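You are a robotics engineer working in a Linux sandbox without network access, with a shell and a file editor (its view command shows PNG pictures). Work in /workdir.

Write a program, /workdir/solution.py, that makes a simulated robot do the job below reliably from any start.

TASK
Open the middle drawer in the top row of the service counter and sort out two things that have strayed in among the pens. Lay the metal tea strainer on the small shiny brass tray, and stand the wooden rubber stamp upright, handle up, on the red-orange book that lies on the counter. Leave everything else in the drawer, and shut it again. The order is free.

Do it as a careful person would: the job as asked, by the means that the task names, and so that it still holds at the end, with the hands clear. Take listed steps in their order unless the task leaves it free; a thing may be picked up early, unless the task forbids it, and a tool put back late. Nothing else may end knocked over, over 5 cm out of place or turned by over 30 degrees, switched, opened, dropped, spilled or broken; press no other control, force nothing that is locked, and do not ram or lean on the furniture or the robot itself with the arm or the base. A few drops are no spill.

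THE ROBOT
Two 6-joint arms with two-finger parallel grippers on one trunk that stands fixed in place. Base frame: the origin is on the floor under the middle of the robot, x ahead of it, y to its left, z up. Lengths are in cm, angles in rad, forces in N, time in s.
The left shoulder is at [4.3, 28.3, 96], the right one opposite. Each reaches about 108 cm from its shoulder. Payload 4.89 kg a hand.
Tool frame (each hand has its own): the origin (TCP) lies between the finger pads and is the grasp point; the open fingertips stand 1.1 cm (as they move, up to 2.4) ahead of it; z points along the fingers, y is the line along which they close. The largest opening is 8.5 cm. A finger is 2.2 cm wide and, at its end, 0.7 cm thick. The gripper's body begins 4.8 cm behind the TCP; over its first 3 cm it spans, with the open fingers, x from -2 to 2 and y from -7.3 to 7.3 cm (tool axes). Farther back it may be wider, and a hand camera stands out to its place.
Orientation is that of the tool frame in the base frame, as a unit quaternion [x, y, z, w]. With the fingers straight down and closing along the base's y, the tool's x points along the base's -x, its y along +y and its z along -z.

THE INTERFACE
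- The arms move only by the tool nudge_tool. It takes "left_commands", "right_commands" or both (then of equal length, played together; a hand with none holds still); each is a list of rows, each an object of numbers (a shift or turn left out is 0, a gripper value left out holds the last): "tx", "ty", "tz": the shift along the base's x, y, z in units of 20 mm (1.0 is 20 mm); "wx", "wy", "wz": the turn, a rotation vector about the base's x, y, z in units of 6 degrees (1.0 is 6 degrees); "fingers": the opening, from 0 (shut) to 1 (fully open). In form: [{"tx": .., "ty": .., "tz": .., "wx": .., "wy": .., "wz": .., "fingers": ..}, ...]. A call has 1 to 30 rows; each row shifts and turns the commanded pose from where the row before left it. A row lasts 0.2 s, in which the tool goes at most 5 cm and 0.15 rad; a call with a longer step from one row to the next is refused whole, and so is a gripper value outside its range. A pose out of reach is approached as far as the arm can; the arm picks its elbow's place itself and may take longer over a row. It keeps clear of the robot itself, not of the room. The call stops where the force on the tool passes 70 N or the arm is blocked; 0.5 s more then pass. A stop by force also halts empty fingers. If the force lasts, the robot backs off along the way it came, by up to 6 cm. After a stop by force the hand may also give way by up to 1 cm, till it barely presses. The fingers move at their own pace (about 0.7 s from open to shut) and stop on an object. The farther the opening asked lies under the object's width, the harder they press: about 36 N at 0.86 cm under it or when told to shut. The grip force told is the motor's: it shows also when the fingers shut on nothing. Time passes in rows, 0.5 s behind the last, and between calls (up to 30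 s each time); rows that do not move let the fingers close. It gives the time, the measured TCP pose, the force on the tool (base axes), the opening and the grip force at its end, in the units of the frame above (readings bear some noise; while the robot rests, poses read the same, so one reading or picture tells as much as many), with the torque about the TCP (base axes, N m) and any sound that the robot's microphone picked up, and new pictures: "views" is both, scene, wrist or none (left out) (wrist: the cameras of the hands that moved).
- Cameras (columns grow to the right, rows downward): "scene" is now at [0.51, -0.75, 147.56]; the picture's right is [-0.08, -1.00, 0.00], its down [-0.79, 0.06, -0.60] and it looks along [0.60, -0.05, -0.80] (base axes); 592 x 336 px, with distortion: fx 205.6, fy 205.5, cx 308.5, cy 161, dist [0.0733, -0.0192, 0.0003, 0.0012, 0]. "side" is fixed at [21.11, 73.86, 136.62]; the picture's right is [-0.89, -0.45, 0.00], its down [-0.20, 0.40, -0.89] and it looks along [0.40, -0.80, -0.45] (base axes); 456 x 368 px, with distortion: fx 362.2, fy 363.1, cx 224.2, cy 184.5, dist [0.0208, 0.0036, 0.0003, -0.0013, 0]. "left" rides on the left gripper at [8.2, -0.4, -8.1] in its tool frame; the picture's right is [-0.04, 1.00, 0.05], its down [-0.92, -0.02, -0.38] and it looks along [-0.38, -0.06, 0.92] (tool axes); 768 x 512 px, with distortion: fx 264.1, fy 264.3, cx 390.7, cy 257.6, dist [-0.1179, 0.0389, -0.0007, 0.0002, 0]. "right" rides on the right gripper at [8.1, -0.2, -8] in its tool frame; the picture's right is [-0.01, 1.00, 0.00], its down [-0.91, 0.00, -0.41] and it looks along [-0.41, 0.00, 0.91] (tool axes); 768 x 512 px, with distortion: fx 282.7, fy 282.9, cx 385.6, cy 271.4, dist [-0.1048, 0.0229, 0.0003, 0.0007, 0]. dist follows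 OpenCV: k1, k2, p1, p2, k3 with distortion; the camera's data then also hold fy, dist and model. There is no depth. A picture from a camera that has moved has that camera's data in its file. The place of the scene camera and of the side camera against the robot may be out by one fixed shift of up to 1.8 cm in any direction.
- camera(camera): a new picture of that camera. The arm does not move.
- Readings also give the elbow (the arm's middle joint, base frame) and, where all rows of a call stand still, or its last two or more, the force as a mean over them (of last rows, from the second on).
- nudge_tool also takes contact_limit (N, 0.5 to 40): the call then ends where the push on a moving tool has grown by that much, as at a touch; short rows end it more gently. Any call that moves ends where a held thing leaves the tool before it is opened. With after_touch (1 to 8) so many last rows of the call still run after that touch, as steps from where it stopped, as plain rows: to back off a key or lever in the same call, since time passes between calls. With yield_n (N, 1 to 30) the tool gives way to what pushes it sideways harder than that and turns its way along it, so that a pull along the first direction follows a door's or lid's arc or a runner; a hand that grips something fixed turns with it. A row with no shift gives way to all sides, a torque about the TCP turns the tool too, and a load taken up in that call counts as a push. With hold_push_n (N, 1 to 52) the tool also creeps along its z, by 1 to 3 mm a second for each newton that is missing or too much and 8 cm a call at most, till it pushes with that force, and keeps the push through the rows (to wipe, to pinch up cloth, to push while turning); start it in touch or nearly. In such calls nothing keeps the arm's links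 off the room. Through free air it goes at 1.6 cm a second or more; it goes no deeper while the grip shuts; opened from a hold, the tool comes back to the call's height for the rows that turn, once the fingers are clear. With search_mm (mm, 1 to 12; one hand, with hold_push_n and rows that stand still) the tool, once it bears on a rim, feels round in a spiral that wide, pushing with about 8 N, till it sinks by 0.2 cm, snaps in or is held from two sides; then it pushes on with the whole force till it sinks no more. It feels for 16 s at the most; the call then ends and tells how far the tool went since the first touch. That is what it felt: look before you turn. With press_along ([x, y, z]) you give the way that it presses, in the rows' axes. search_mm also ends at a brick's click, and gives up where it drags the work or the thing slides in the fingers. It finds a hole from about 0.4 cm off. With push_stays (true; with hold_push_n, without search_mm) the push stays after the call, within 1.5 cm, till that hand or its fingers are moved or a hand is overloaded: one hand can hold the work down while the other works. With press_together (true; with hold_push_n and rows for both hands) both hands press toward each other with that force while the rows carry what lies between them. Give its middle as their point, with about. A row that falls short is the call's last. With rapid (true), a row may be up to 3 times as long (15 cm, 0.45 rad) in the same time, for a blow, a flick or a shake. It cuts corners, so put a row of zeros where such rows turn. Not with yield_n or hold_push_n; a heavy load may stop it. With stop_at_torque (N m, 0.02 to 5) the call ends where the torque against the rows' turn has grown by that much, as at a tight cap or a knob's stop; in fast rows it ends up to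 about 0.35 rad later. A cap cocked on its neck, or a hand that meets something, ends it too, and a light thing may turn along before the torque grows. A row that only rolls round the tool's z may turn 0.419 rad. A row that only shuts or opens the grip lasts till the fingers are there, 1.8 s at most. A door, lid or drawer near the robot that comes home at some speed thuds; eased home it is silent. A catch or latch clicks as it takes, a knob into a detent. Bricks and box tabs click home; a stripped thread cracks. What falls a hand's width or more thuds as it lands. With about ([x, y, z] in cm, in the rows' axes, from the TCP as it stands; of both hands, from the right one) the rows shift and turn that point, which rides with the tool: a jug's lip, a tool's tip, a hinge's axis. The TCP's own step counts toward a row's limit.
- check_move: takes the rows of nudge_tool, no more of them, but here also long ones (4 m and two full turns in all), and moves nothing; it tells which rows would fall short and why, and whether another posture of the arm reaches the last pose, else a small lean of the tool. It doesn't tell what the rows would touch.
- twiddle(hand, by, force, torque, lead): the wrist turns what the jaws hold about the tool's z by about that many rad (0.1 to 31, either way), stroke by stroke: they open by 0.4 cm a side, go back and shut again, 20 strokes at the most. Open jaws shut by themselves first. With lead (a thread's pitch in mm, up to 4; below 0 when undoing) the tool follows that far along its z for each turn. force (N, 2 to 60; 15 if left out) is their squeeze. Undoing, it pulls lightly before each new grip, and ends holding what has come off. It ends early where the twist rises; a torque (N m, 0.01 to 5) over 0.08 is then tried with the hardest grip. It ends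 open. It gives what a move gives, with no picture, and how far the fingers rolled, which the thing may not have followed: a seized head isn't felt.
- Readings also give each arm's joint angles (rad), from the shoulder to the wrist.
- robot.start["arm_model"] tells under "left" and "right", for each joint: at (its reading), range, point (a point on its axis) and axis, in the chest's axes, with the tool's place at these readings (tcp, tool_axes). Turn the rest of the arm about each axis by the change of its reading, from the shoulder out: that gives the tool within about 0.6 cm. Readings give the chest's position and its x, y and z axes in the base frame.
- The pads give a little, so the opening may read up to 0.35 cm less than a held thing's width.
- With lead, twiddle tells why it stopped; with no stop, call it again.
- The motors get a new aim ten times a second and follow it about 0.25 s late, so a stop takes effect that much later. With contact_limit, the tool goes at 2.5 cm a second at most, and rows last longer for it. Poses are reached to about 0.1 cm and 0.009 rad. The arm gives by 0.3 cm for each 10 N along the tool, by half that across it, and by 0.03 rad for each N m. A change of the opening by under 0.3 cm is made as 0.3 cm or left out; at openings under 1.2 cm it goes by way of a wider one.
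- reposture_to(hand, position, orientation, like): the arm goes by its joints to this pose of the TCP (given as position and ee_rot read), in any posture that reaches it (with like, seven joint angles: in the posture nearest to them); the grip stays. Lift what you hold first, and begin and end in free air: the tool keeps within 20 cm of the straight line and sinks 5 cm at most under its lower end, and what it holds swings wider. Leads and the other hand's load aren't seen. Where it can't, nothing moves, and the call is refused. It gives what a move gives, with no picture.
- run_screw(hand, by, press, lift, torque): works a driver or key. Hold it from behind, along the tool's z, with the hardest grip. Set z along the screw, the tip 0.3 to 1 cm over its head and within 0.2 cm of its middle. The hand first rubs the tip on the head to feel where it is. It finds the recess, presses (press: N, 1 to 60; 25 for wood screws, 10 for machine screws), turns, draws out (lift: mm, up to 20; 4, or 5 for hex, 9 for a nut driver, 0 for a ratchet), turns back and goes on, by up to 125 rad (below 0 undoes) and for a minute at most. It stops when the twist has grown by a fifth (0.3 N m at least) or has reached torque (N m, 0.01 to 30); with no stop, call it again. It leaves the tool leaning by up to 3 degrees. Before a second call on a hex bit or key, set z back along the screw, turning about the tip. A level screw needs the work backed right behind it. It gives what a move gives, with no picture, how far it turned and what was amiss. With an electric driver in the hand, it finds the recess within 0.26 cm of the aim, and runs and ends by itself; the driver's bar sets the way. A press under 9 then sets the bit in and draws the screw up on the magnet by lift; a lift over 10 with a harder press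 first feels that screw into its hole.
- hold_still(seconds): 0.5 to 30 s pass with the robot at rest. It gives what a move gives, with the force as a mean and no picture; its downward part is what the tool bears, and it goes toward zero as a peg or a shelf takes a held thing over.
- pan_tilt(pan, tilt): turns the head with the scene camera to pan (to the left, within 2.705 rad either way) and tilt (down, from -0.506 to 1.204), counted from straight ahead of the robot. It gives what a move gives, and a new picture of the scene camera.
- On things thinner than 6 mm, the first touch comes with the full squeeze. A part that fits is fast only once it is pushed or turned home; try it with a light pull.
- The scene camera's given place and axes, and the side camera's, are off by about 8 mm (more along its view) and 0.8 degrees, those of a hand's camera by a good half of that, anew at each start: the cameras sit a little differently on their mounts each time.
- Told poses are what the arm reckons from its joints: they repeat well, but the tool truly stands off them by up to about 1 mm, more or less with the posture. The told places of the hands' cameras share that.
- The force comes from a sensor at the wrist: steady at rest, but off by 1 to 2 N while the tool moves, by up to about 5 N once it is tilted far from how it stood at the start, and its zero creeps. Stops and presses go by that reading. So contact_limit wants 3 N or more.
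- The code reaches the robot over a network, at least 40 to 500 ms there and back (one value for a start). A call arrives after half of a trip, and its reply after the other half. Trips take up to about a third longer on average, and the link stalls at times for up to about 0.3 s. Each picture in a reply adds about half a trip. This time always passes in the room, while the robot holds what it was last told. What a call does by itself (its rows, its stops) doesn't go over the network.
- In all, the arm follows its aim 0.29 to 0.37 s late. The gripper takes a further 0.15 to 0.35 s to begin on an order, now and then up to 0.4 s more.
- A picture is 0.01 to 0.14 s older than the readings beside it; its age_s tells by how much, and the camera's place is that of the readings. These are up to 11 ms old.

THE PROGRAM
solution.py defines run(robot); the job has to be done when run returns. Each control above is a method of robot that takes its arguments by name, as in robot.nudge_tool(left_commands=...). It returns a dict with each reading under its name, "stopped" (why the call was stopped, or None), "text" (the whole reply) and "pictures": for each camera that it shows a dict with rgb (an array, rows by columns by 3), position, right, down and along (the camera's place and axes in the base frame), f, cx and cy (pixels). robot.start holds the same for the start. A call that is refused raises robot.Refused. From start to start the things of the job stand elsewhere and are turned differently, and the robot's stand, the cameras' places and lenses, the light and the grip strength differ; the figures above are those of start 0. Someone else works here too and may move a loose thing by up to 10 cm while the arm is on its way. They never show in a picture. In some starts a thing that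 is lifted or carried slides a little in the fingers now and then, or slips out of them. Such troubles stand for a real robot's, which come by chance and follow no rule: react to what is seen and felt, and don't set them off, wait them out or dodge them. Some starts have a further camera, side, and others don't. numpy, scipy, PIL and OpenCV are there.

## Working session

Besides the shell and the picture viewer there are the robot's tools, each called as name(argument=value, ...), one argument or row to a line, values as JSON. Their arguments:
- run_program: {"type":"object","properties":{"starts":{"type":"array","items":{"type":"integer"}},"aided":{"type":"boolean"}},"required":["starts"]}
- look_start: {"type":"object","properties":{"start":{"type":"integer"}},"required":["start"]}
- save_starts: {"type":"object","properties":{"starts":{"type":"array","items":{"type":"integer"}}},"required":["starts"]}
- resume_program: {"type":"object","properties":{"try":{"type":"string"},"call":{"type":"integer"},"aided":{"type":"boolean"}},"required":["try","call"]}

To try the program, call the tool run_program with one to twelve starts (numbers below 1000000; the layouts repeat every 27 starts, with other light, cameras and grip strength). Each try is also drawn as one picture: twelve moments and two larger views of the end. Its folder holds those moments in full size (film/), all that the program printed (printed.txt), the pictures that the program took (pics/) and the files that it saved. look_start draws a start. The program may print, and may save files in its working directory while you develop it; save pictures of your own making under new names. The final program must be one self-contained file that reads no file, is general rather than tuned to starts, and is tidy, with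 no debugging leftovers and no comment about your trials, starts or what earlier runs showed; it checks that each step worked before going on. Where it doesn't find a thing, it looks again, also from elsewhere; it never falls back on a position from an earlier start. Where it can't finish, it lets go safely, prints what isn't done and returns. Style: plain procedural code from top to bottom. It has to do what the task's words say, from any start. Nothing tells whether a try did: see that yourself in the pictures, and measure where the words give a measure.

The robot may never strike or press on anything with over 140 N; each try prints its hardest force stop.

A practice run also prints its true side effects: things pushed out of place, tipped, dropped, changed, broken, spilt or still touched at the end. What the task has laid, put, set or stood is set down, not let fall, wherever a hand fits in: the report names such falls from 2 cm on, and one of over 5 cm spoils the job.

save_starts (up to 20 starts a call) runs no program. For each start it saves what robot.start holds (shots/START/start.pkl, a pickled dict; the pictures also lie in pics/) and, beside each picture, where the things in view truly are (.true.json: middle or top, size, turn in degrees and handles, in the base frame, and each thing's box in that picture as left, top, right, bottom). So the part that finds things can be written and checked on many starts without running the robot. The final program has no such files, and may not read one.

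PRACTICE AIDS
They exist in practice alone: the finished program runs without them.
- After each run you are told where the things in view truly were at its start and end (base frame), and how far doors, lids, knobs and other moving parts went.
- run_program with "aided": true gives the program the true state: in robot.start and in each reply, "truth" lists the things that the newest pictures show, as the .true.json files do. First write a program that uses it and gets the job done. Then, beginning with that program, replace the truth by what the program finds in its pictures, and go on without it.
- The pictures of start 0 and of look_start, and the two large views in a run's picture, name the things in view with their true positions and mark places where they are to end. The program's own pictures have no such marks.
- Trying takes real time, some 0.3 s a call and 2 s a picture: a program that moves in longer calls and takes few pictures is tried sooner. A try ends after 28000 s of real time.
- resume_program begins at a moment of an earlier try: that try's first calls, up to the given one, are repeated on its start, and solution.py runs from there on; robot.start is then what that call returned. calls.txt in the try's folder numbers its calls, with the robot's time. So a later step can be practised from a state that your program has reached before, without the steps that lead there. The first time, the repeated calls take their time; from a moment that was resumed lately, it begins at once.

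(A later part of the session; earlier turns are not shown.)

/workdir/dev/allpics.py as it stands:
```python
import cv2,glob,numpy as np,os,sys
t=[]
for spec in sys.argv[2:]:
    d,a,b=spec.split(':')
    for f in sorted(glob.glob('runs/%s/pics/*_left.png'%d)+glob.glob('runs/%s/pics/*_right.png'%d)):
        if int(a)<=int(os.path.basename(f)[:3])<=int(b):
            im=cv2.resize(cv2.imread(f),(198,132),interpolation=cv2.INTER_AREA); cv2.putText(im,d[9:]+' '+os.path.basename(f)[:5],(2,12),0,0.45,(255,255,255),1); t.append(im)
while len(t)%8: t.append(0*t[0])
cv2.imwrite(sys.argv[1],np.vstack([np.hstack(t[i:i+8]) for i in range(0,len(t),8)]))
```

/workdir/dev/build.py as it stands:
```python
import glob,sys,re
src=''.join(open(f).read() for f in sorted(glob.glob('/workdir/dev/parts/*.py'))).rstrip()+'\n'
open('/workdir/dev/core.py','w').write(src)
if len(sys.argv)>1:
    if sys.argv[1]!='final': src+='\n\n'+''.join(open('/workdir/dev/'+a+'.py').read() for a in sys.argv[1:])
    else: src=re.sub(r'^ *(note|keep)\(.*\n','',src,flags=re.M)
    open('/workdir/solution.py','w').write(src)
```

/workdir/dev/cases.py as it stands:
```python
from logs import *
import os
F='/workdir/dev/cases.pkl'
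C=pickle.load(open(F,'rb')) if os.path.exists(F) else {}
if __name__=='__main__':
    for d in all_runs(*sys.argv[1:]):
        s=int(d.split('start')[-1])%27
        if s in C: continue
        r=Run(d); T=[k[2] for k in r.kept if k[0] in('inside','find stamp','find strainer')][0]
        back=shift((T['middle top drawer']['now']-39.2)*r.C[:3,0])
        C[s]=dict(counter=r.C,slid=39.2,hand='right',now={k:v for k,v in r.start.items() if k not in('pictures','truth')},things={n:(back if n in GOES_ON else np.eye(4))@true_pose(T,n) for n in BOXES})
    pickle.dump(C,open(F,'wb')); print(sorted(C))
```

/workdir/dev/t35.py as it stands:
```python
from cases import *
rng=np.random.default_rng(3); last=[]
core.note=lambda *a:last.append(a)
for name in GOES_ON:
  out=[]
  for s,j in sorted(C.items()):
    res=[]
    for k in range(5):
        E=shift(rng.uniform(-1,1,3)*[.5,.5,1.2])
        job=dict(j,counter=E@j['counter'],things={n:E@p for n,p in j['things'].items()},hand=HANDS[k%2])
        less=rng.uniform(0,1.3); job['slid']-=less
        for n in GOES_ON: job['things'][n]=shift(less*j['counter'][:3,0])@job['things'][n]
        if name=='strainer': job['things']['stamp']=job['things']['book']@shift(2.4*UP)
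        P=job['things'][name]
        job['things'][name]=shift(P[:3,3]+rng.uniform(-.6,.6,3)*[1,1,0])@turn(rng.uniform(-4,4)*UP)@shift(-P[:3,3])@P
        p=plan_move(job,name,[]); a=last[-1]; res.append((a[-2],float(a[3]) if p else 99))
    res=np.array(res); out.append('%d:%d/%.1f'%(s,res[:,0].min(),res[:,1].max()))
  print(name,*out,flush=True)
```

```bash
cd /workdir && python3 dev/build.py final; awk 'length>120' solution.py; grep -n "truth\|pickle\|open(\|NOTE\|HOOK\|note(\|keep(" solution.py; python3 -c "import solution" && md5sum solution.py; sed -n '/^def look_over/,/^def surface_spots/p;/^def locate(/,/^def pose_costs/p;/^def carry/,/^def put_down/p' solution.py; cd dev; sed -i 's/^for name in GOES_ON:/for name in ["strainer"]:/' t35.py; timeout 500 python3 t35.py
```

```text
61b52f2e73e65e0921d8c39c87d4e1eb  solution.py
def look_over(job, centre, askew=0, load=None):
    """Pictures from four sides of a point in the counter's frame; from farther aside if a load is in the way."""
    aside = 9 if load is None else 17
    pictures = []
    for x, y, lean in ((-8, aside, 0), (6, aside, 14), (6, -aside, 14), (-8, -aside, 0)):
        viewpoints = [viewpoint(job["counter"], centre + (x, y, 0), 31 + more, askew, lean + extra)
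                      for extra in (0, 10, -10, 20, -20, 30) for more in (0, 8)]
        pictures += look(job, busy_first(job) if load is None else [job["hand"]], viewpoints, load)
    return pictures


def counter_centres():
    return [np.array([17.0, y, 0]) for y in (0, -32, 32)]


def locate_base(job, name, load=None):
    """Looks for the book or the tray: first where it was last known to be, then over the rest of the counter."""
    centres = counter_centres()
    if name in job["things"]:
        centres.insert(0, inside(job["counter"], job["things"][name][:3, 3]) * (0.8, 1, 0))
    return any(find_base(job, name, look_over(job, centre, 0, load)) for centre in centres)


def surface_spots(job, centre):
def locate(job, name):
    """Looks for a thing: first where it was last known to be, then over the rest of drawer and counter."""
    views = [(np.array([depth - job["slid"], 0, DRAWER_FLOOR]), askew)
             for depth, askew in ((20, 0), (29, 25), (13, -15))]
    if name in job["things"]:
        x, y, z = inside(job["counter"], job["things"][name][:3, 3])
        if z > -SLAB:
            views[:0] = [(np.array([np.clip(x, 10, 24) - nearer, y, 0]), askew) for nearer, askew in ((0, 0), (5, 25))]
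    fits = [(None, LIKELY[name])]
    for centre, askew in views + [(centre, -15) for centre in counter_centres()]:
        pictures = look_over(job, centre, askew)
        if len(pictures) < 2:
            continue
        if centre[2] < 0:
            for other in GOES_ON.keys() - job["things"].keys() - {name}:
                job["things"][other] = fit_thing(job, other, pictures, centre)[0]
        elif centre is views[0][0]:
            find_base(job, GOES_ON[name], pictures)
        fits.append(fit_thing(job, name, pictures, centre))
        if fits[-1][1] > SURE[name]:
            break
    pose = best_fit(fits)[0]
    if pose is not None:
        job["things"][name] = pose
    return pose is not None


def still_there(job, name, hand, misses):
    """Whether the hand's camera shows the thing where it is thought to be, both lengthwise and crosswise.

    The more often a fresh look was needed before (misses), the less is asked of this one, which may be a poor view.
    """
    pose, pictures = job["things"][name], [take_picture(job, hand)]
    lie = shift(-pose[:3, 3]) @ pose
    outline = posed(lie, slab_outline(SIZE[name])) if name in SIZE else outline_of(name, lie)
    place = polish(pictures, outline, shift(pose[:3, 3]), (0.4, 0.4, 0, 0, 0, 2))[0]
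    lengthwise = np.abs(outline[:, 3:6] @ lie[:3, 0]) > 0.7
    score = min(agreement(pictures, outline[part], place[None])[0] for part in (lengthwise, ~lengthwise))
    if score > STILL[name] and name in GOES_ON:
        job["things"][name] = place @ lie
    return score >= STILL[name] * (1 - misses / 3)


# ---------------------------------------------------------------- choosing how to take a thing and where to put it

def stamp_holds(tips, leans):
    """By the knob; a stamp that has fallen over also with the fingertips only, or by an end of its block."""
    holds = [(KNOB_HEIGHT * UP, np.arange(0, 180, 15), [0], leans, 2.7, 5.2, 1.8, 0)]
    for depth in (0.6, 0.9):
        holds.append((KNOB_HEIGHT * UP, (80, 90, 100), tips, leans, 2.7, 4.4, depth, 8 - 4 * depth))
    for end in (1, -1):
        holds.append(((2.2 * end, 0, 1), [90 + 90 * end], (-90, 90), leans[leans >= 0], 1.95, 3.6, 0.5, 0))
    return holds


def strainer_holds(tips, leans):
    """By the handle or across the ring, also upside down; close to a wall by a pinch of the rim."""
    round_ring = np.arange(-45, 46, 15)
    holds = [(-0.9 * X, [0], tips, leans, 1.6, 3.8, 1.2, 0), (-3 * X, [0], tips, leans, 1.6, 3.8, 0.9, 0.6),
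             (RING_AT * X, round_ring, tips, leans, 6.4, 8.5, 1.8, 0.8)]
    for up in (0.7, 1.1):
        holds.append(((RING_AT, 0, -up), round_ring, [180], leans, 6.1, 8.5, 0.5, 2 * up))
    for yaw in (-130, -50, 50, 130):
        rim = RING_AT * X + apply(turn(yaw * UP), (RING_RADIUS - 0.3) * Y)
        holds.append((rim, [yaw], tips, leans[np.abs(leans) < 35], 0.65, 2.4, 0.8, 2.5))
    return holds


def grips(name):
    """Where a thing can be held: tool poses in its frame, its width there, the opening to come with, and costs.

    A hold names the spot; the tool's turns about the thing's z, its tips sideways and its leans between the
    fingers; the width; the opening; how far the fingertips reach past the spot; and a cost.
    """
    holds = stamp_holds if name == "stamp" else strainer_holds
    for spot, *angles, width, opening, depth, cost in holds((-20, -10, 0, 10, 20), np.arange(-120, 121, 10)):
        yaw, tip, lean, roll = grid(*angles, (0, 180)).reshape(-1, 4).T
        poses = shift(spot) @ turn(np.outer(yaw, UP)) @ turn(np.outer(tip, X)) @ pointing(0, lean, roll)
        askew = np.abs(np.sin(np.radians(tip)))
        yield poses @ shift((depth - pad_advance(width)) * UP), width, opening, cost + 4 * askew


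def pose_costs(space, hand, poses, width, opening):
def carry(job, name, hand, grip, origin):
    """Brings the held thing over its place and sees that its base is there; gives the set-down pose, or None."""
    base, load = GOES_ON[name], load_of(name, grip)
    confirmed = False
    for _ in range(4):
        tools = [tool for _, tool in set_downs(job, name, hand, origin, grip)]
        tool = next((t for t in tools if holding(job, hand) and travel(job, hand, shift(HOVER * UP) @ t, load)), None)
        if tool is None or confirmed or still_there(job, base, hand, 0):
            return tool
        before = job["things"][base]
        seen_from_higher = travel(job, hand, shift(3 * HOVER * UP) @ tool, load) and still_there(job, base, hand, 0)
        if not (seen_from_higher or locate_base(job, base, load)):
            return None
        confirmed = np.linalg.norm((job["things"][base] - before)[:3, 3]) < 1
    return None


def put_down(job, name, hand, grip):
strainer 0:1078/1.4 1:555/1.3 2:648/0.5 3:919/0.1 4:764/0.4 5:609/0.3 6:21/4.0 7:294/2.2 8:62/2.3 9:153/1.8 10:64/2.2 11:123/2.7 12:765/0.2 13:1002/0.3 14:1035/0.2 15:402/0.3 16:416/1.1 17:105/3.2 18:323/1.8 19:935/0.5 20:529/1.7 21:1011/1.3 22:596/0.5 23:90/2.7 24:632/1.9 25:384/0.5 26:302/2.7
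```

run_program(
  starts=[2700,2701,2702,2703,2704,2705,2706,2707,2708,2709,2710,2711],
)

```text
start 2700: the program ran to its end; ended at 302 s after 185 calls; force stops 0; side effects: none; picture: runs/021_start2700/film.png
truly, at the start (base frame, cm): middle top drawer middle [90.3, 0.8, 61.7], slid to 0.0 (shut 0.0, open 40.0); book middle [97.3, 17.7, 85.8], turned -81.0 degrees; tea strainer middle [89.0, -7.3, 60.4], turned 174.0 degrees; brass tray top [97.1, -18.6, 85.0], turned -47.0 degrees
truly, at the end (base frame, cm): middle top drawer middle [90.3, 0.8, 61.7], slid to 0.0 (shut 0.0, open 40.0); rubber stamp middle [96.8, 17.1, 91.1], turned -141.0 degrees; book middle [97.3, 17.7, 85.8], turned -101.0 degrees; tea strainer middle [96.7, -18.4, 87.4], turned 153.0 degrees; brass tray top [97.1, -18.6, 85.0], turned -47.0 degrees
truly, parts that move: middle top drawer slides from 0 (shut) to 400 (open) mm: 0 at the start, 0 to 393.6 on the way, 0 at the end; cover of slow sundays turns from 0 (shut) to 178 (open) degrees: -0 at the start, -0 to -0 on the way, -0 at the end; middle second drawer slides from 0 (shut) to 400 (open) mm: 0 at the start, 0 to 0 on the way, 0 at the end; left top drawer slides from 0 (shut) to 400 (open) mm: 43.6 at the start, 43.6 to 43.6 on the way, 43.6 at the end; towel warmer door turns from 0 (shut) to 110 (open) degrees: 0 at the start, 0 to 0 on the way, 0 at the end; towel warmer switch turns from 0 (shut) to 44 (open) degrees: 0 at the start, 0 to 0 on the way, 0 at the end; ink pad lid turns from 0 (shut) to 120 (open) degrees: -0 at the start, -0 to -0 on the way, -0 at the end
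All done.

start 2701: the program ran to its end; ended at 274 s after 186 calls; force stops 0; side effects: none; picture: runs/021_start2701/film.png
truly, at the start (base frame, cm): middle top drawer middle [80.3, -12.1, 61.7], slid to 0.0 (shut 0.0, open 40.0); book middle [89.0, 5.8, 85.7], turned -110.0 degrees; brass tray top [79.5, -30.4, 85.0], turned 37.0 degrees; brass tray middle [79.5, -30.4, 85.3], turned 37.0 degrees; cover of slow sundays middle [89.0, 5.7, 87.0], turned to -0.0 degrees (shut 0.0, open 178.0); teacup middle [101.0, -51.9, 88.3], turned -119.0 degrees; cap middle [68.8, 23.2, 65.7], turned -93.0 degrees
truly, at the end (base frame, cm): middle top drawer middle [80.3, -12.1, 61.7], slid to 0.0 (shut 0.0, open 40.0); rubber stamp middle [89.2, 5.8, 91.1], turned -109.0 degrees; book middle [89.0, 5.8, 85.7], turned -99.0 degrees; tea strainer middle [79.7, -30.4, 87.4], turned -142.0 degrees; brass tray top [79.5, -30.4, 85.0], turned 37.0 degrees
truly, parts that move: middle top drawer slides from 0 (shut) to 400 (open) mm: 0 at the start, 0 to 390.9 on the way, 0 at the end; cover of slow sundays turns from 0 (shut) to 178 (open) degrees: -0 at the start, -0 to -0 on the way, -0 at the end; middle second drawer slides from 0 (shut) to 400 (open) mm: 0 at the start, 0 to 0 on the way, 0 at the end; left top drawer slides from 0 (shut) to 400 (open) mm: 45.4 at the start, 45.4 to 45.4 on the way, 45.4 at the end; towel warmer door turns from 0 (shut) to 110 (open) degrees: 0 at the start, 0 to 0 on the way, 0 at the end; lamp button slides from 0 (shut) to 2 (open) mm: -0 at the start, -0 to -0 on the way, -0 at the end; towel warmer switch turns from 0 (shut) to 44 (open) degrees: 0 at the start, 0 to 0 on the way, 0 at the end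; ink pad lid turns from 0 (shut) to 120 (open) degrees: -0 at the start, -0 to -0 on the way, -0 at the end
All done.

start 2702: the program ran to its end; ended at 424 s after 273 calls; force stops 0; side effects: none; picture: runs/021_start2702/film.png
truly, at the start (base frame, cm): middle top drawer middle [82.8, 7.1, 61.5], slid to 0.0 (shut 0.0, open 40.0); book middle [88.3, 28.5, 85.5], turned -76.0 degrees; brass tray top [82.9, -24.0, 84.7], turned 67.0 degrees; cover of slow sundays middle [88.4, 28.3, 86.8], turned to -0.0 degrees (shut 0.0, open 178.0); brass tray middle [82.9, -24.0, 85.0], turned 67.0 degrees
truly, at the end (base frame, cm): middle top drawer middle [82.8, 7.1, 61.5], slid to 0.0 (shut 0.0, open 40.0); rubber stamp middle [88.4, 28.5, 90.8], turned 118.0 degrees; book middle [88.3, 28.5, 85.5], turned -69.0 degrees; tea strainer middle [82.9, -23.7, 87.1], turned -113.0 degrees; brass tray top [82.9, -24.0, 84.7], turned 67.0 degrees
truly, parts that move: middle top drawer slides from 0 (shut) to 400 (open) mm: 0 at the start, 0 to 393.7 on the way, 0 at the end; cover of slow sundays turns from 0 (shut) to 178 (open) degrees: -0 at the start, -0 to -0 on the way, -0 at the end; middle second drawer slides from 0 (shut) to 400 (open) mm: 73.6 at the start, 73.6 to 73.6 on the way, 73.6 at the end; towel warmer door turns from 0 (shut) to 110 (open) degrees: 0 at the start, 0 to 0 on the way, 0 at the end; towel warmer switch turns from 0 (shut) to 44 (open) degrees: 0 at the start, 0 to 0 on the way, 0 at the end; left top drawer slides from 0 (shut) to 400 (open) mm: 0 at the start, 0 to 0 on the way, 0 at the end; right top drawer slides from 0 (shut) to 400 (open) mm: 0 at the start, 0 to 0 on the way, 0 at the end
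The stamp slipped out of the fingers.
All done.

start 2703: the program ran to its end; ended at 291 s after 192 calls; force stops 0; side effects: none; picture: runs/021_start2703/film.png
truly, at the start (base frame, cm): middle top drawer middle [81.3, 3.7, 61.6], slid to 0.0 (shut 0.0, open 40.0); book middle [87.3, 22.6, 85.6], turned -98.0 degrees; brass tray top [77.3, -5.3, 84.8], turned 116.0 degrees; brass tray middle [77.3, -5.3, 85.1], turned 116.0 degrees
truly, at the end (base frame, cm): middle top drawer middle [81.3, 3.7, 61.6], slid to 0.0 (shut 0.0, open 40.0); rubber stamp middle [87.4, 22.5, 90.9], turned -39.0 degrees; book middle [87.3, 22.6, 85.6], turned -88.0 degrees; tea strainer middle [77.4, -5.5, 87.2], turned 117.0 degrees; brass tray top [77.3, -5.3, 84.8], turned 116.0 degrees
truly, parts that move: middle top drawer slides from 0 (shut) to 400 (open) mm: 0 at the start, 0 to 393.8 on the way, 0 at the end; cover of slow sundays turns from 0 (shut) to 178 (open) degrees: -0 at the start, -0 to -0 on the way, -0 at the end; middle second drawer slides from 0 (shut) to 400 (open) mm: 0 at the start, 0 to 0 on the way, 0 at the end; left top drawer slides from 0 (shut) to 400 (open) mm: 0 at the start, 0 to 0 on the way, 0 at the end; towel warmer door turns from 0 (shut) to 110 (open) degrees: 0 at the start, 0 to 0 on the way, 0 at the end; towel warmer switch turns from 0 (shut) to 44 (open) degrees: 0 at the start, 0 to 0 on the way, 0 at the end; right top drawer slides from 0 (shut) to 400 (open) mm: 0 at the start, 0 to 0 on the way, 0 at the end
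All done.

start 2704: the program ran to its end; ended at 403 s after 201 calls; force stops 0; side effects: none; picture: runs/021_start2704/film.png
truly, at the start (base frame, cm): middle top drawer middle [85.4, 2.3, 63.1], slid to 3.41 (shut 0.0, open 40.0); book middle [95.3, 19.4, 87.1], turned -72.0 degrees; tea strainer middle [79.5, -11.3, 61.8], turned -4.0 degrees; brass tray top [80.5, -5.1, 86.4], turned -51.0 degrees; brass tray middle [80.5, -5.1, 86.7], turned -51.0 degrees
truly, at the end (base frame, cm): middle top drawer middle [88.8, 2.4, 63.1], slid to 0.01 (shut 0.0, open 40.0); rubber stamp middle [95.5, 19.3, 92.5], turned 31.0 degrees; book middle [95.3, 19.4, 87.1], turned -65.0 degrees; tea strainer middle [80.5, -5.1, 88.8], turned -52.0 degrees; brass tray top [80.5, -5.1, 86.4], turned -51.0 degrees
truly, parts that move: middle top drawer slides from 0 (shut) to 400 (open) mm: 34.1 at the start, 0 to 392.7 on the way, 0.1 at the end; cover of slow sundays turns from 0 (shut) to 178 (open) degrees: -0 at the start, -0 to -0 on the way, -0 at the end; lamp button slides from 0 (shut) to 2 (open) mm: -0 at the start, -0 to -0 on the way, -0 at the end; middle second drawer slides from 0 (shut) to 400 (open) mm: 0 at the start, 0 to 0 on the way, 0 at the end; left top drawer slides from 0 (shut) to 400 (open) mm: 0 at the start, 0 to 0 on the way, 0 at the end; towel warmer door turns from 0 (shut) to 110 (open) degrees: 0 at the start, 0 to 0 on the way, 0 at the end; ink pad lid turns from 0 (shut) to 120 (open) degrees: -0 at the start, -0 to -0 on the way, -0 at the end; towel warmer switch turns from 0 (shut) to 44 (open) degrees: 0 at the start, 0 to 0 on the way, 0 at the end
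All done.

start 2705: the program ran to its end; ended at 320 s after 186 calls; force stops 0; side effects: none; picture: runs/021_start2705/film.png
truly, at the start (base frame, cm): middle top drawer middle [77.4, -4.9, 61.8], slid to 7.16 (shut 0.0, open 40.0); rubber stamp middle [66.8, -0.5, 62.0], turned 23.0 degrees; book middle [91.2, 13.7, 85.8], turned -103.0 degrees; brass tray top [81.3, -11.4, 85.1], turned 156.0 degrees; cover of slow sundays middle [91.2, 13.6, 87.1], turned to -0.0 degrees (shut 0.0, open 178.0); brass tray middle [81.3, -11.4, 85.4], turned 156.0 degrees
truly, at the end (base frame, cm): middle top drawer middle [84.5, -4.9, 61.8], slid to 0.0 (shut 0.0, open 40.0); rubber stamp middle [91.2, 13.7, 91.2], turned 136.0 degrees; book middle [91.2, 13.7, 85.8], turned -101.0 degrees; tea strainer middle [81.4, -11.4, 87.4], turned -23.0 degrees; brass tray top [81.3, -11.4, 85.1], turned 156.0 degrees
truly, parts that move: middle top drawer slides from 0 (shut) to 400 (open) mm: 71.6 at the start, -0 to 393.9 on the way, 0 at the end; cover of slow sundays turns from 0 (shut) to 178 (open) degrees: -0 at the start, -0 to -0 on the way, -0 at the end; middle second drawer slides from 0 (shut) to 400 (open) mm: 59.5 at the start, 59.5 to 59.5 on the way, 59.5 at the end; towel warmer door turns from 0 (shut) to 110 (open) degrees: 0 at the start, 0 to 0 on the way, 0 at the end; ink pad lid turns from 0 (shut) to 120 (open) degrees: -0 at the start, -0 to -0 on the way, -0 at the end; towel warmer switch turns from 0 (shut) to 44 (open) degrees: 0 at the start, 0 to 0 on the way, 0 at the end; right top drawer slides from 0 (shut) to 400 (open) mm: 0 at the start, 0 to 0 on the way, 0 at the end
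All done.

start 2706: the program ran to its end; ended at 317 s after 197 calls; force stops 0; side effects: none; picture: runs/021_start2706/film.png
truly, at the start (base frame, cm): middle top drawer middle [95.6, 22.7, 62.8], slid to 0.0 (shut 0.0, open 40.0); book middle [105.7, 39.4, 86.8], turned -91.0 degrees; brass tray top [95.5, -15.2, 86.1], turned -76.0 degrees
truly, at the end (base frame, cm): middle top drawer middle [95.6, 22.7, 62.8], slid to 0.0 (shut 0.0, open 40.0); rubber stamp middle [105.6, 39.5, 92.2], turned 171.0 degrees; book middle [105.7, 39.4, 86.8], turned -97.0 degrees; tea strainer middle [94.8, -14.8, 88.4], turned 102.0 degrees; brass tray top [95.5, -15.2, 86.1], turned -76.0 degrees
truly, parts that move: middle top drawer slides from 0 (shut) to 400 (open) mm: 0 at the start, 0 to 394.3 on the way, 0 at the end; cover of slow sundays turns from 0 (shut) to 178 (open) degrees: -0 at the start, -0 to -0 on the way, -0 at the end; middle second drawer slides from 0 (shut) to 400 (open) mm: 0 at the start, 0 to 0 on the way, 0 at the end; towel warmer door turns from 0 (shut) to 110 (open) degrees: 0 at the start, 0 to 0 on the way, 0 at the end; ink pad lid turns from 0 (shut) to 120 (open) degrees: -0 at the start, -0 to -0 on the way, -0 at the end; towel warmer switch turns from 0 (shut) to 44 (open) degrees: 0 at the start, 0 to 0 on the way, 0 at the end; right top drawer slides from 0 (shut) to 400 (open) mm: 0 at the start, 0 to 0 on the way, 0 at the end; left top drawer slides from 0 (shut) to 400 (open) mm: 36.3 at the start, 36.3 to 36.3 on the way, 36.3 at the end
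All done.

start 2707: the program ran to its end; ended at 351 s after 188 calls; force stops 0; side effects: none; picture: runs/021_start2707/film.png
truly, at the start (base frame, cm): middle top drawer middle [83.7, 1.5, 62.8], slid to 5.42 (shut 0.0, open 40.0); rubber stamp middle [81.8, -4.3, 62.9], turned 1.0 degrees; book middle [96.7, 19.1, 86.8], turned -88.0 degrees; tea strainer middle [96.5, -10.7, 61.4], turned 20.0 degrees; brass tray top [97.8, -1.1, 86.0], turned 162.0 degrees
truly, at the end (base frame, cm): middle top drawer middle [89.1, 1.8, 62.8], slid to 0.0 (shut 0.0, open 40.0); rubber stamp middle [97.1, 19.1, 92.1], turned 42.0 degrees; book middle [96.7, 19.1, 86.8], turned -57.0 degrees; tea strainer middle [96.6, -0.5, 88.4], turned -17.0 degrees; brass tray top [97.8, -1.1, 86.0], turned 162.0 degrees
truly, parts that move: middle top drawer slides from 0 (shut) to 400 (open) mm: 54.2 at the start, -0 to 394.9 on the way, 0 at the end; cover of slow sundays turns from 0 (shut) to 178 (open) degrees: -0 at the start, -0 to -0 on the way, -0 at the end; lamp button slides from 0 (shut) to 2 (open) mm: -0 at the start, -0 to -0 on the way, -0 at the end; middle second drawer slides from 0 (shut) to 400 (open) mm: 0 at the start, 0 to 0 on the way, 0 at the end; towel warmer door turns from 0 (shut) to 110 (open) degrees: 0 at the start, 0 to 0 on the way, 0 at the end; ink pad lid turns from 0 (shut) to 120 (open) degrees: -0 at the start, -0 to -0 on the way, -0 at the end; towel warmer switch turns from 0 (shut) to 44 (open) degrees: 0 at the start, 0 to 0 on the way, 0 at the end; left top drawer slides from 0 (shut) to 400 (open) mm: 0 at the start, 0 to 0 on the way, 0 at the end
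All done.

start 2708: the program ran to its end; ended at 302 s after 192 calls; force stops 0; side effects: none; picture: runs/021_start2708/film.png
truly, at the start (base frame, cm): middle top drawer middle [93.0, -42.1, 61.3], slid to 5.95 (shut 0.0, open 40.0); book middle [108.2, -22.3, 85.3], turned -96.0 degrees; brass tray top [96.2, -79.8, 84.6], turned 152.0 degrees
truly, at the end (base frame, cm): middle top drawer middle [98.9, -42.1, 61.3], slid to -0.0 (shut 0.0, open 40.0); rubber stamp middle [108.2, -22.3, 90.7], turned 144.0 degrees; book middle [108.2, -22.3, 85.3], turned -98.0 degrees; tea strainer middle [96.4, -79.8, 87.0], turned 154.0 degrees; brass tray top [96.2, -79.8, 84.6], turned 152.0 degrees
truly, parts that move: middle top drawer slides from 0 (shut) to 400 (open) mm: 59.5 at the start, -0 to 392.7 on the way, -0 at the end; middle second drawer slides from 0 (shut) to 400 (open) mm: 0 at the start, 0 to 0 on the way, 0 at the end; cover of slow sundays turns from 0 (shut) to 178 (open) degrees: -0 at the start, -0 to -0 on the way, -0 at the end; towel warmer door turns from 0 (shut) to 110 (open) degrees: 0 at the start, 0 to 0 on the way, 0 at the end; lamp button slides from 0 (shut) to 2 (open) mm: -0 at the start, -0 to -0 on the way, -0 at the end; towel warmer switch turns from 0 (shut) to 44 (open) degrees: 0 at the start, 0 to 0 on the way, 0 at the end; right top drawer slides from 0 (shut) to 400 (open) mm: 0 at the start, 0 to 0 on the way, 0 at the end; ink pad lid turns from 0 (shut) to 120 (open) degrees: -0 at the start, -0 to -0 on the way, -0 at the end
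All done.

start 2709: the program ran to its end; ended at 311 s after 182 calls; force stops 0; side effects: none; picture: runs/021_start2709/film.png
truly, at the start (base frame, cm): middle top drawer middle [88.5, 2.0, 62.2], slid to 0.0 (shut 0.0, open 40.0); book middle [95.4, 20.9, 86.2], turned -88.0 degrees; brass tray top [84.1, -4.8, 85.5], turned 140.0 degrees; brass tray middle [84.1, -4.8, 85.8], turned 140.0 degrees
truly, at the end (base frame, cm): middle top drawer middle [88.5, 2.0, 62.2], slid to 0.0 (shut 0.0, open 40.0); rubber stamp middle [95.5, 20.6, 91.6], turned 15.0 degrees; book middle [95.4, 20.9, 86.2], turned -87.0 degrees; tea strainer middle [84.2, -5.0, 87.8], turned 139.0 degrees; brass tray top [84.1, -4.8, 85.5], turned 140.0 degrees
truly, parts that move: middle top drawer slides from 0 (shut) to 400 (open) mm: 0 at the start, 0 to 393.3 on the way, 0 at the end; cover of slow sundays turns from 0 (shut) to 178 (open) degrees: -0 at the start, -0 to -0 on the way, -0 at the end; middle second drawer slides from 0 (shut) to 400 (open) mm: 73.3 at the start, 73.3 to 73.3 on the way, 73.3 at the end; towel warmer door turns from 0 (shut) to 110 (open) degrees: 0 at the start, 0 to 0 on the way, 0 at the end; towel warmer switch turns from 0 (shut) to 44 (open) degrees: 0 at the start, 0 to 0 on the way, 0 at the end; right top drawer slides from 0 (shut) to 400 (open) mm: 0 at the start, 0 to 0 on the way, 0 at the end; left top drawer slides from 0 (shut) to 400 (open) mm: 0 at the start, 0 to 0 on the way, 0 at the end
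All done.

start 2710: the program ran to its end; ended at 315 s after 187 calls; force stops 0; side effects: none; picture: runs/021_start2710/film.png
truly, at the start (base frame, cm): middle top drawer middle [84.7, -10.5, 62.5], slid to 3.33 (shut 0.0, open 40.0); rubber stamp middle [78.9, -13.3, 62.7], turned -56.0 degrees; book middle [104.0, -3.5, 86.5], turned -117.0 degrees; brass tray top [65.9, -38.7, 85.8], turned -106.0 degrees; brass tray middle [65.9, -38.7, 86.1], turned -106.0 degrees; teacup middle [81.7, -58.7, 89.1], turned -160.0 degrees
truly, at the end (base frame, cm): middle top drawer middle [87.3, -12.7, 62.5], slid to 0.0 (shut 0.0, open 40.0); rubber stamp middle [98.6, -3.5, 91.9], turned -76.0 degrees; book middle [104.0, -3.5, 86.5], turned -155.0 degrees; tea strainer middle [66.0, -38.1, 88.1], turned -86.0 degrees; brass tray top [65.9, -38.7, 85.8], turned -106.0 degrees
truly, parts that move: middle top drawer slides from 0 (shut) to 400 (open) mm: 33.3 at the start, -0 to 395.8 on the way, 0 at the end; middle second drawer slides from 0 (shut) to 400 (open) mm: 59 at the start, 59 to 59 on the way, 59 at the end; cover of slow sundays turns from 0 (shut) to 178 (open) degrees: -0 at the start, -0 to -0 on the way, -0 at the end; towel warmer door turns from 0 (shut) to 110 (open) degrees: 0 at the start, 0 to 0 on the way, 0 at the end; towel warmer switch turns from 0 (shut) to 44 (open) degrees: 0 at the start, 0 to 0 on the way, 0 at the end; right top drawer slides from 0 (shut) to 400 (open) mm: 0 at the start, 0 to 0 on the way, 0 at the end; ink pad lid turns from 0 (shut) to 120 (open) degrees: -0 at the start, -0 to -0 on the way, -0 at the end; left top drawer slides from 0 (shut) to 400 (open) mm: 79.1 at the start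, 79.1 to 79.1 on the way, 79.1 at the end
All done.

start 2711: the program ran to its end; ended at 362 s after 246 calls; force stops 0; side effects: none; picture: runs/021_start2711/film.png
truly, at the start (base frame, cm): middle top drawer middle [81.7, -13.9, 62.2], slid to 5.7 (shut 0.0, open 40.0); book middle [98.5, 0.4, 86.2], turned -86.0 degrees; tea strainer middle [78.5, -33.2, 60.9], turned 163.0 degrees; brass tray top [80.3, -45.4, 85.5], turned 170.0 degrees; brass tray middle [80.3, -45.4, 85.8], turned 170.0 degrees; cover of slow sundays middle [98.6, 0.2, 87.5], turned to -0.0 degrees (shut 0.0, open 178.0)
truly, at the end (base frame, cm): middle top drawer middle [87.3, -14.6, 62.2], slid to 0.0 (shut 0.0, open 40.0); rubber stamp middle [98.6, 0.5, 91.6], turned 95.0 degrees; book middle [98.5, 0.4, 86.2], turned -76.0 degrees; tea strainer middle [80.2, -45.7, 87.9], turned 165.0 degrees; brass tray top [80.3, -45.4, 85.5], turned 170.0 degrees
truly, parts that move: middle top drawer slides from 0 (shut) to 400 (open) mm: 57 at the start, -0 to 394.1 on the way, 0 at the end; cover of slow sundays turns from 0 (shut) to 178 (open) degrees: -0 at the start, -0 to -0 on the way, -0 at the end; middle second drawer slides from 0 (shut) to 400 (open) mm: 0 at the start, 0 to 0 on the way, 0 at the end; left top drawer slides from 0 (shut) to 400 (open) mm: 0 at the start, 0 to 0 on the way, 0 at the end; towel warmer door turns from 0 (shut) to 110 (open) degrees: 0 at the start, 0 to 0 on the way, 0 at the end; towel warmer switch turns from 0 (shut) to 44 (open) degrees: 0 at the start, 0 to 0 on the way, 0 at the end; lamp button slides from 0 (shut) to 2 (open) mm: -0 at the start, -0 to -0 on the way, -0 at the end; right top drawer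 slides from 0 (shut) to 400 (open) mm: 57.5 at the start, 57.5 to 57.5 on the way, 57.5 at the end
All done.
```

```bash
cd /workdir && cp solution.py dev/solution_v21.py; python3 dev/allpics.py dev/m0.png 021_start2711:50:400; python3 dev/allpics.py dev/m1.png 021_start2702:50:235
```

```text
(no output)
```

View /workdir/dev/m0.png

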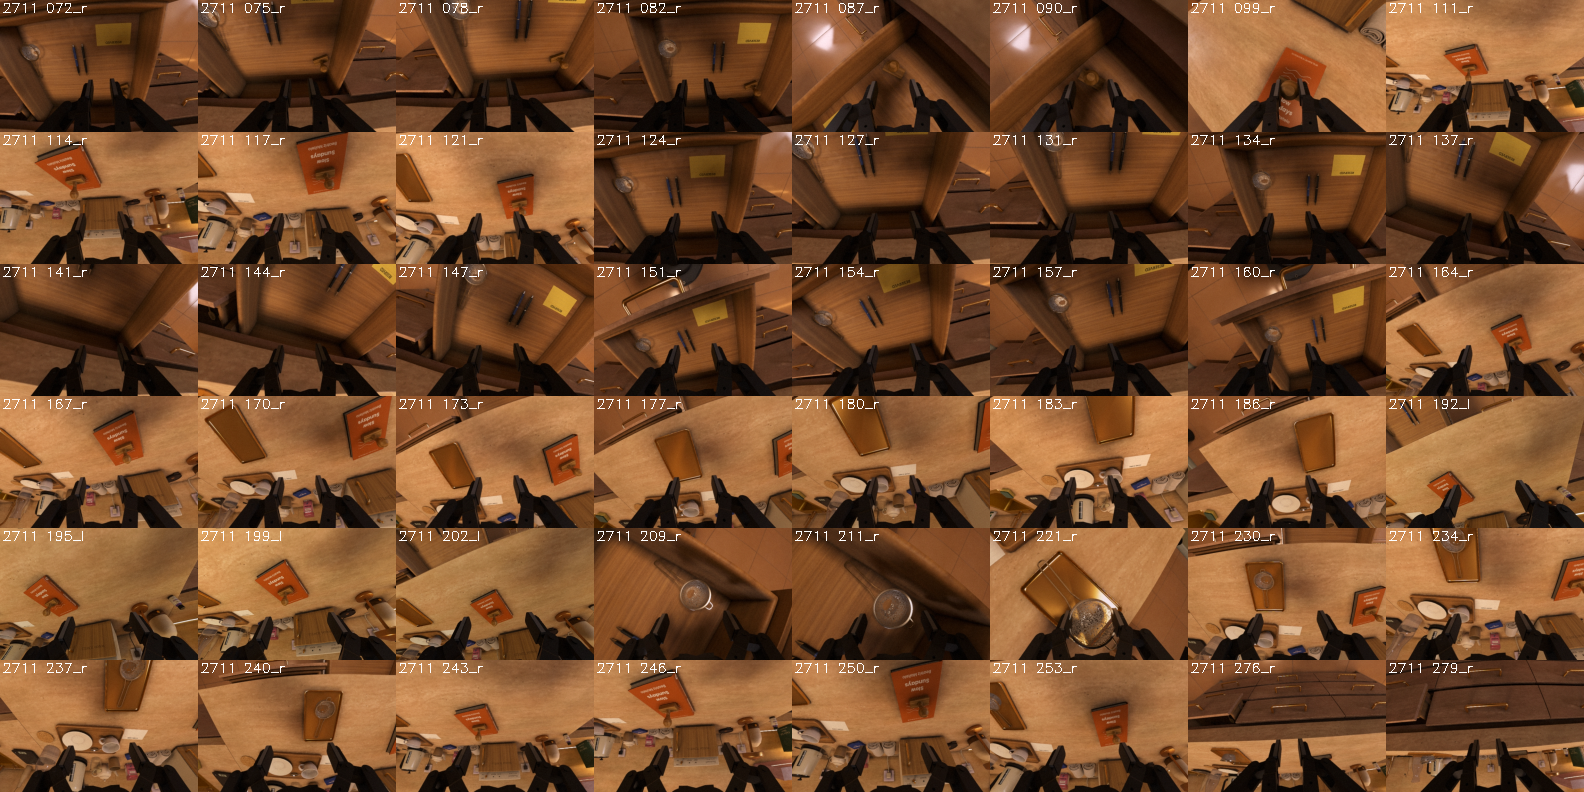

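View /workdir/dev/m1.png

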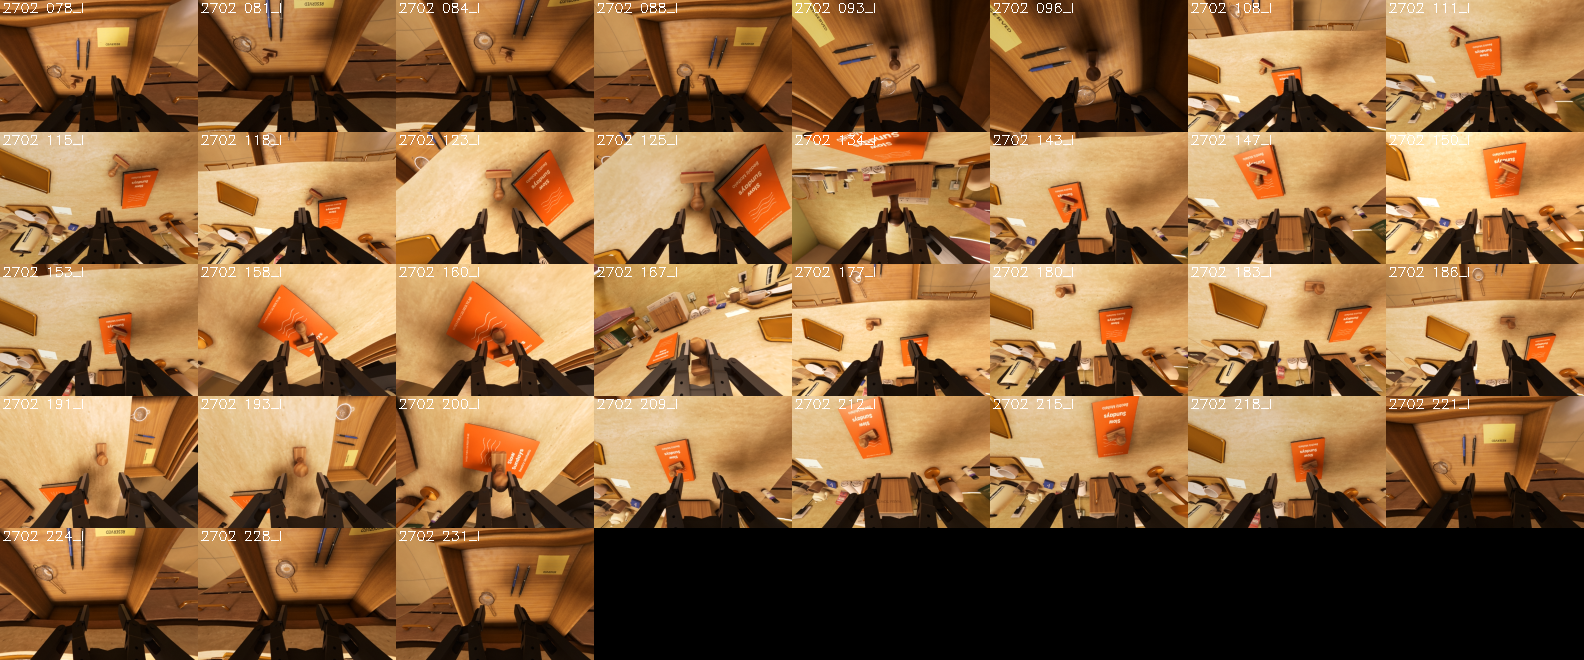

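```bash
cd /workdir && md5sum solution.py dev/solution_v21.py && wc -l solution.py && cat dev/brief.sh && ls
```

```text
61b52f2e73e65e0921d8c39c87d4e1eb  solution.py
61b52f2e73e65e0921d8c39c87d4e1eb  dev/solution_v21.py
1273 solution.py
#!/bin/bash
for d in /workdir/runs/$1_*; do echo -n "${d##*_}: "; grep -a "NOTE.*\(still\|plan\|no route\|fit \)\|slip\|done\|CRASH\|cpu\|REFUSED\|HOOK\|left the\|Error" $d/printed.txt | sed 's/NOTE [0-9]* //; s/TRUE.*//; s/<[^>]*>//g; s/([^)]*)//; s/strainer/R/; s/stamp/S/; s/  */ /g' | cut -c1-60| awk '{printf "%s|", $0} END {print ""}' | cut -c1-${2:-400}; done
dev
pics
runs
shots
solution.py
start0
```

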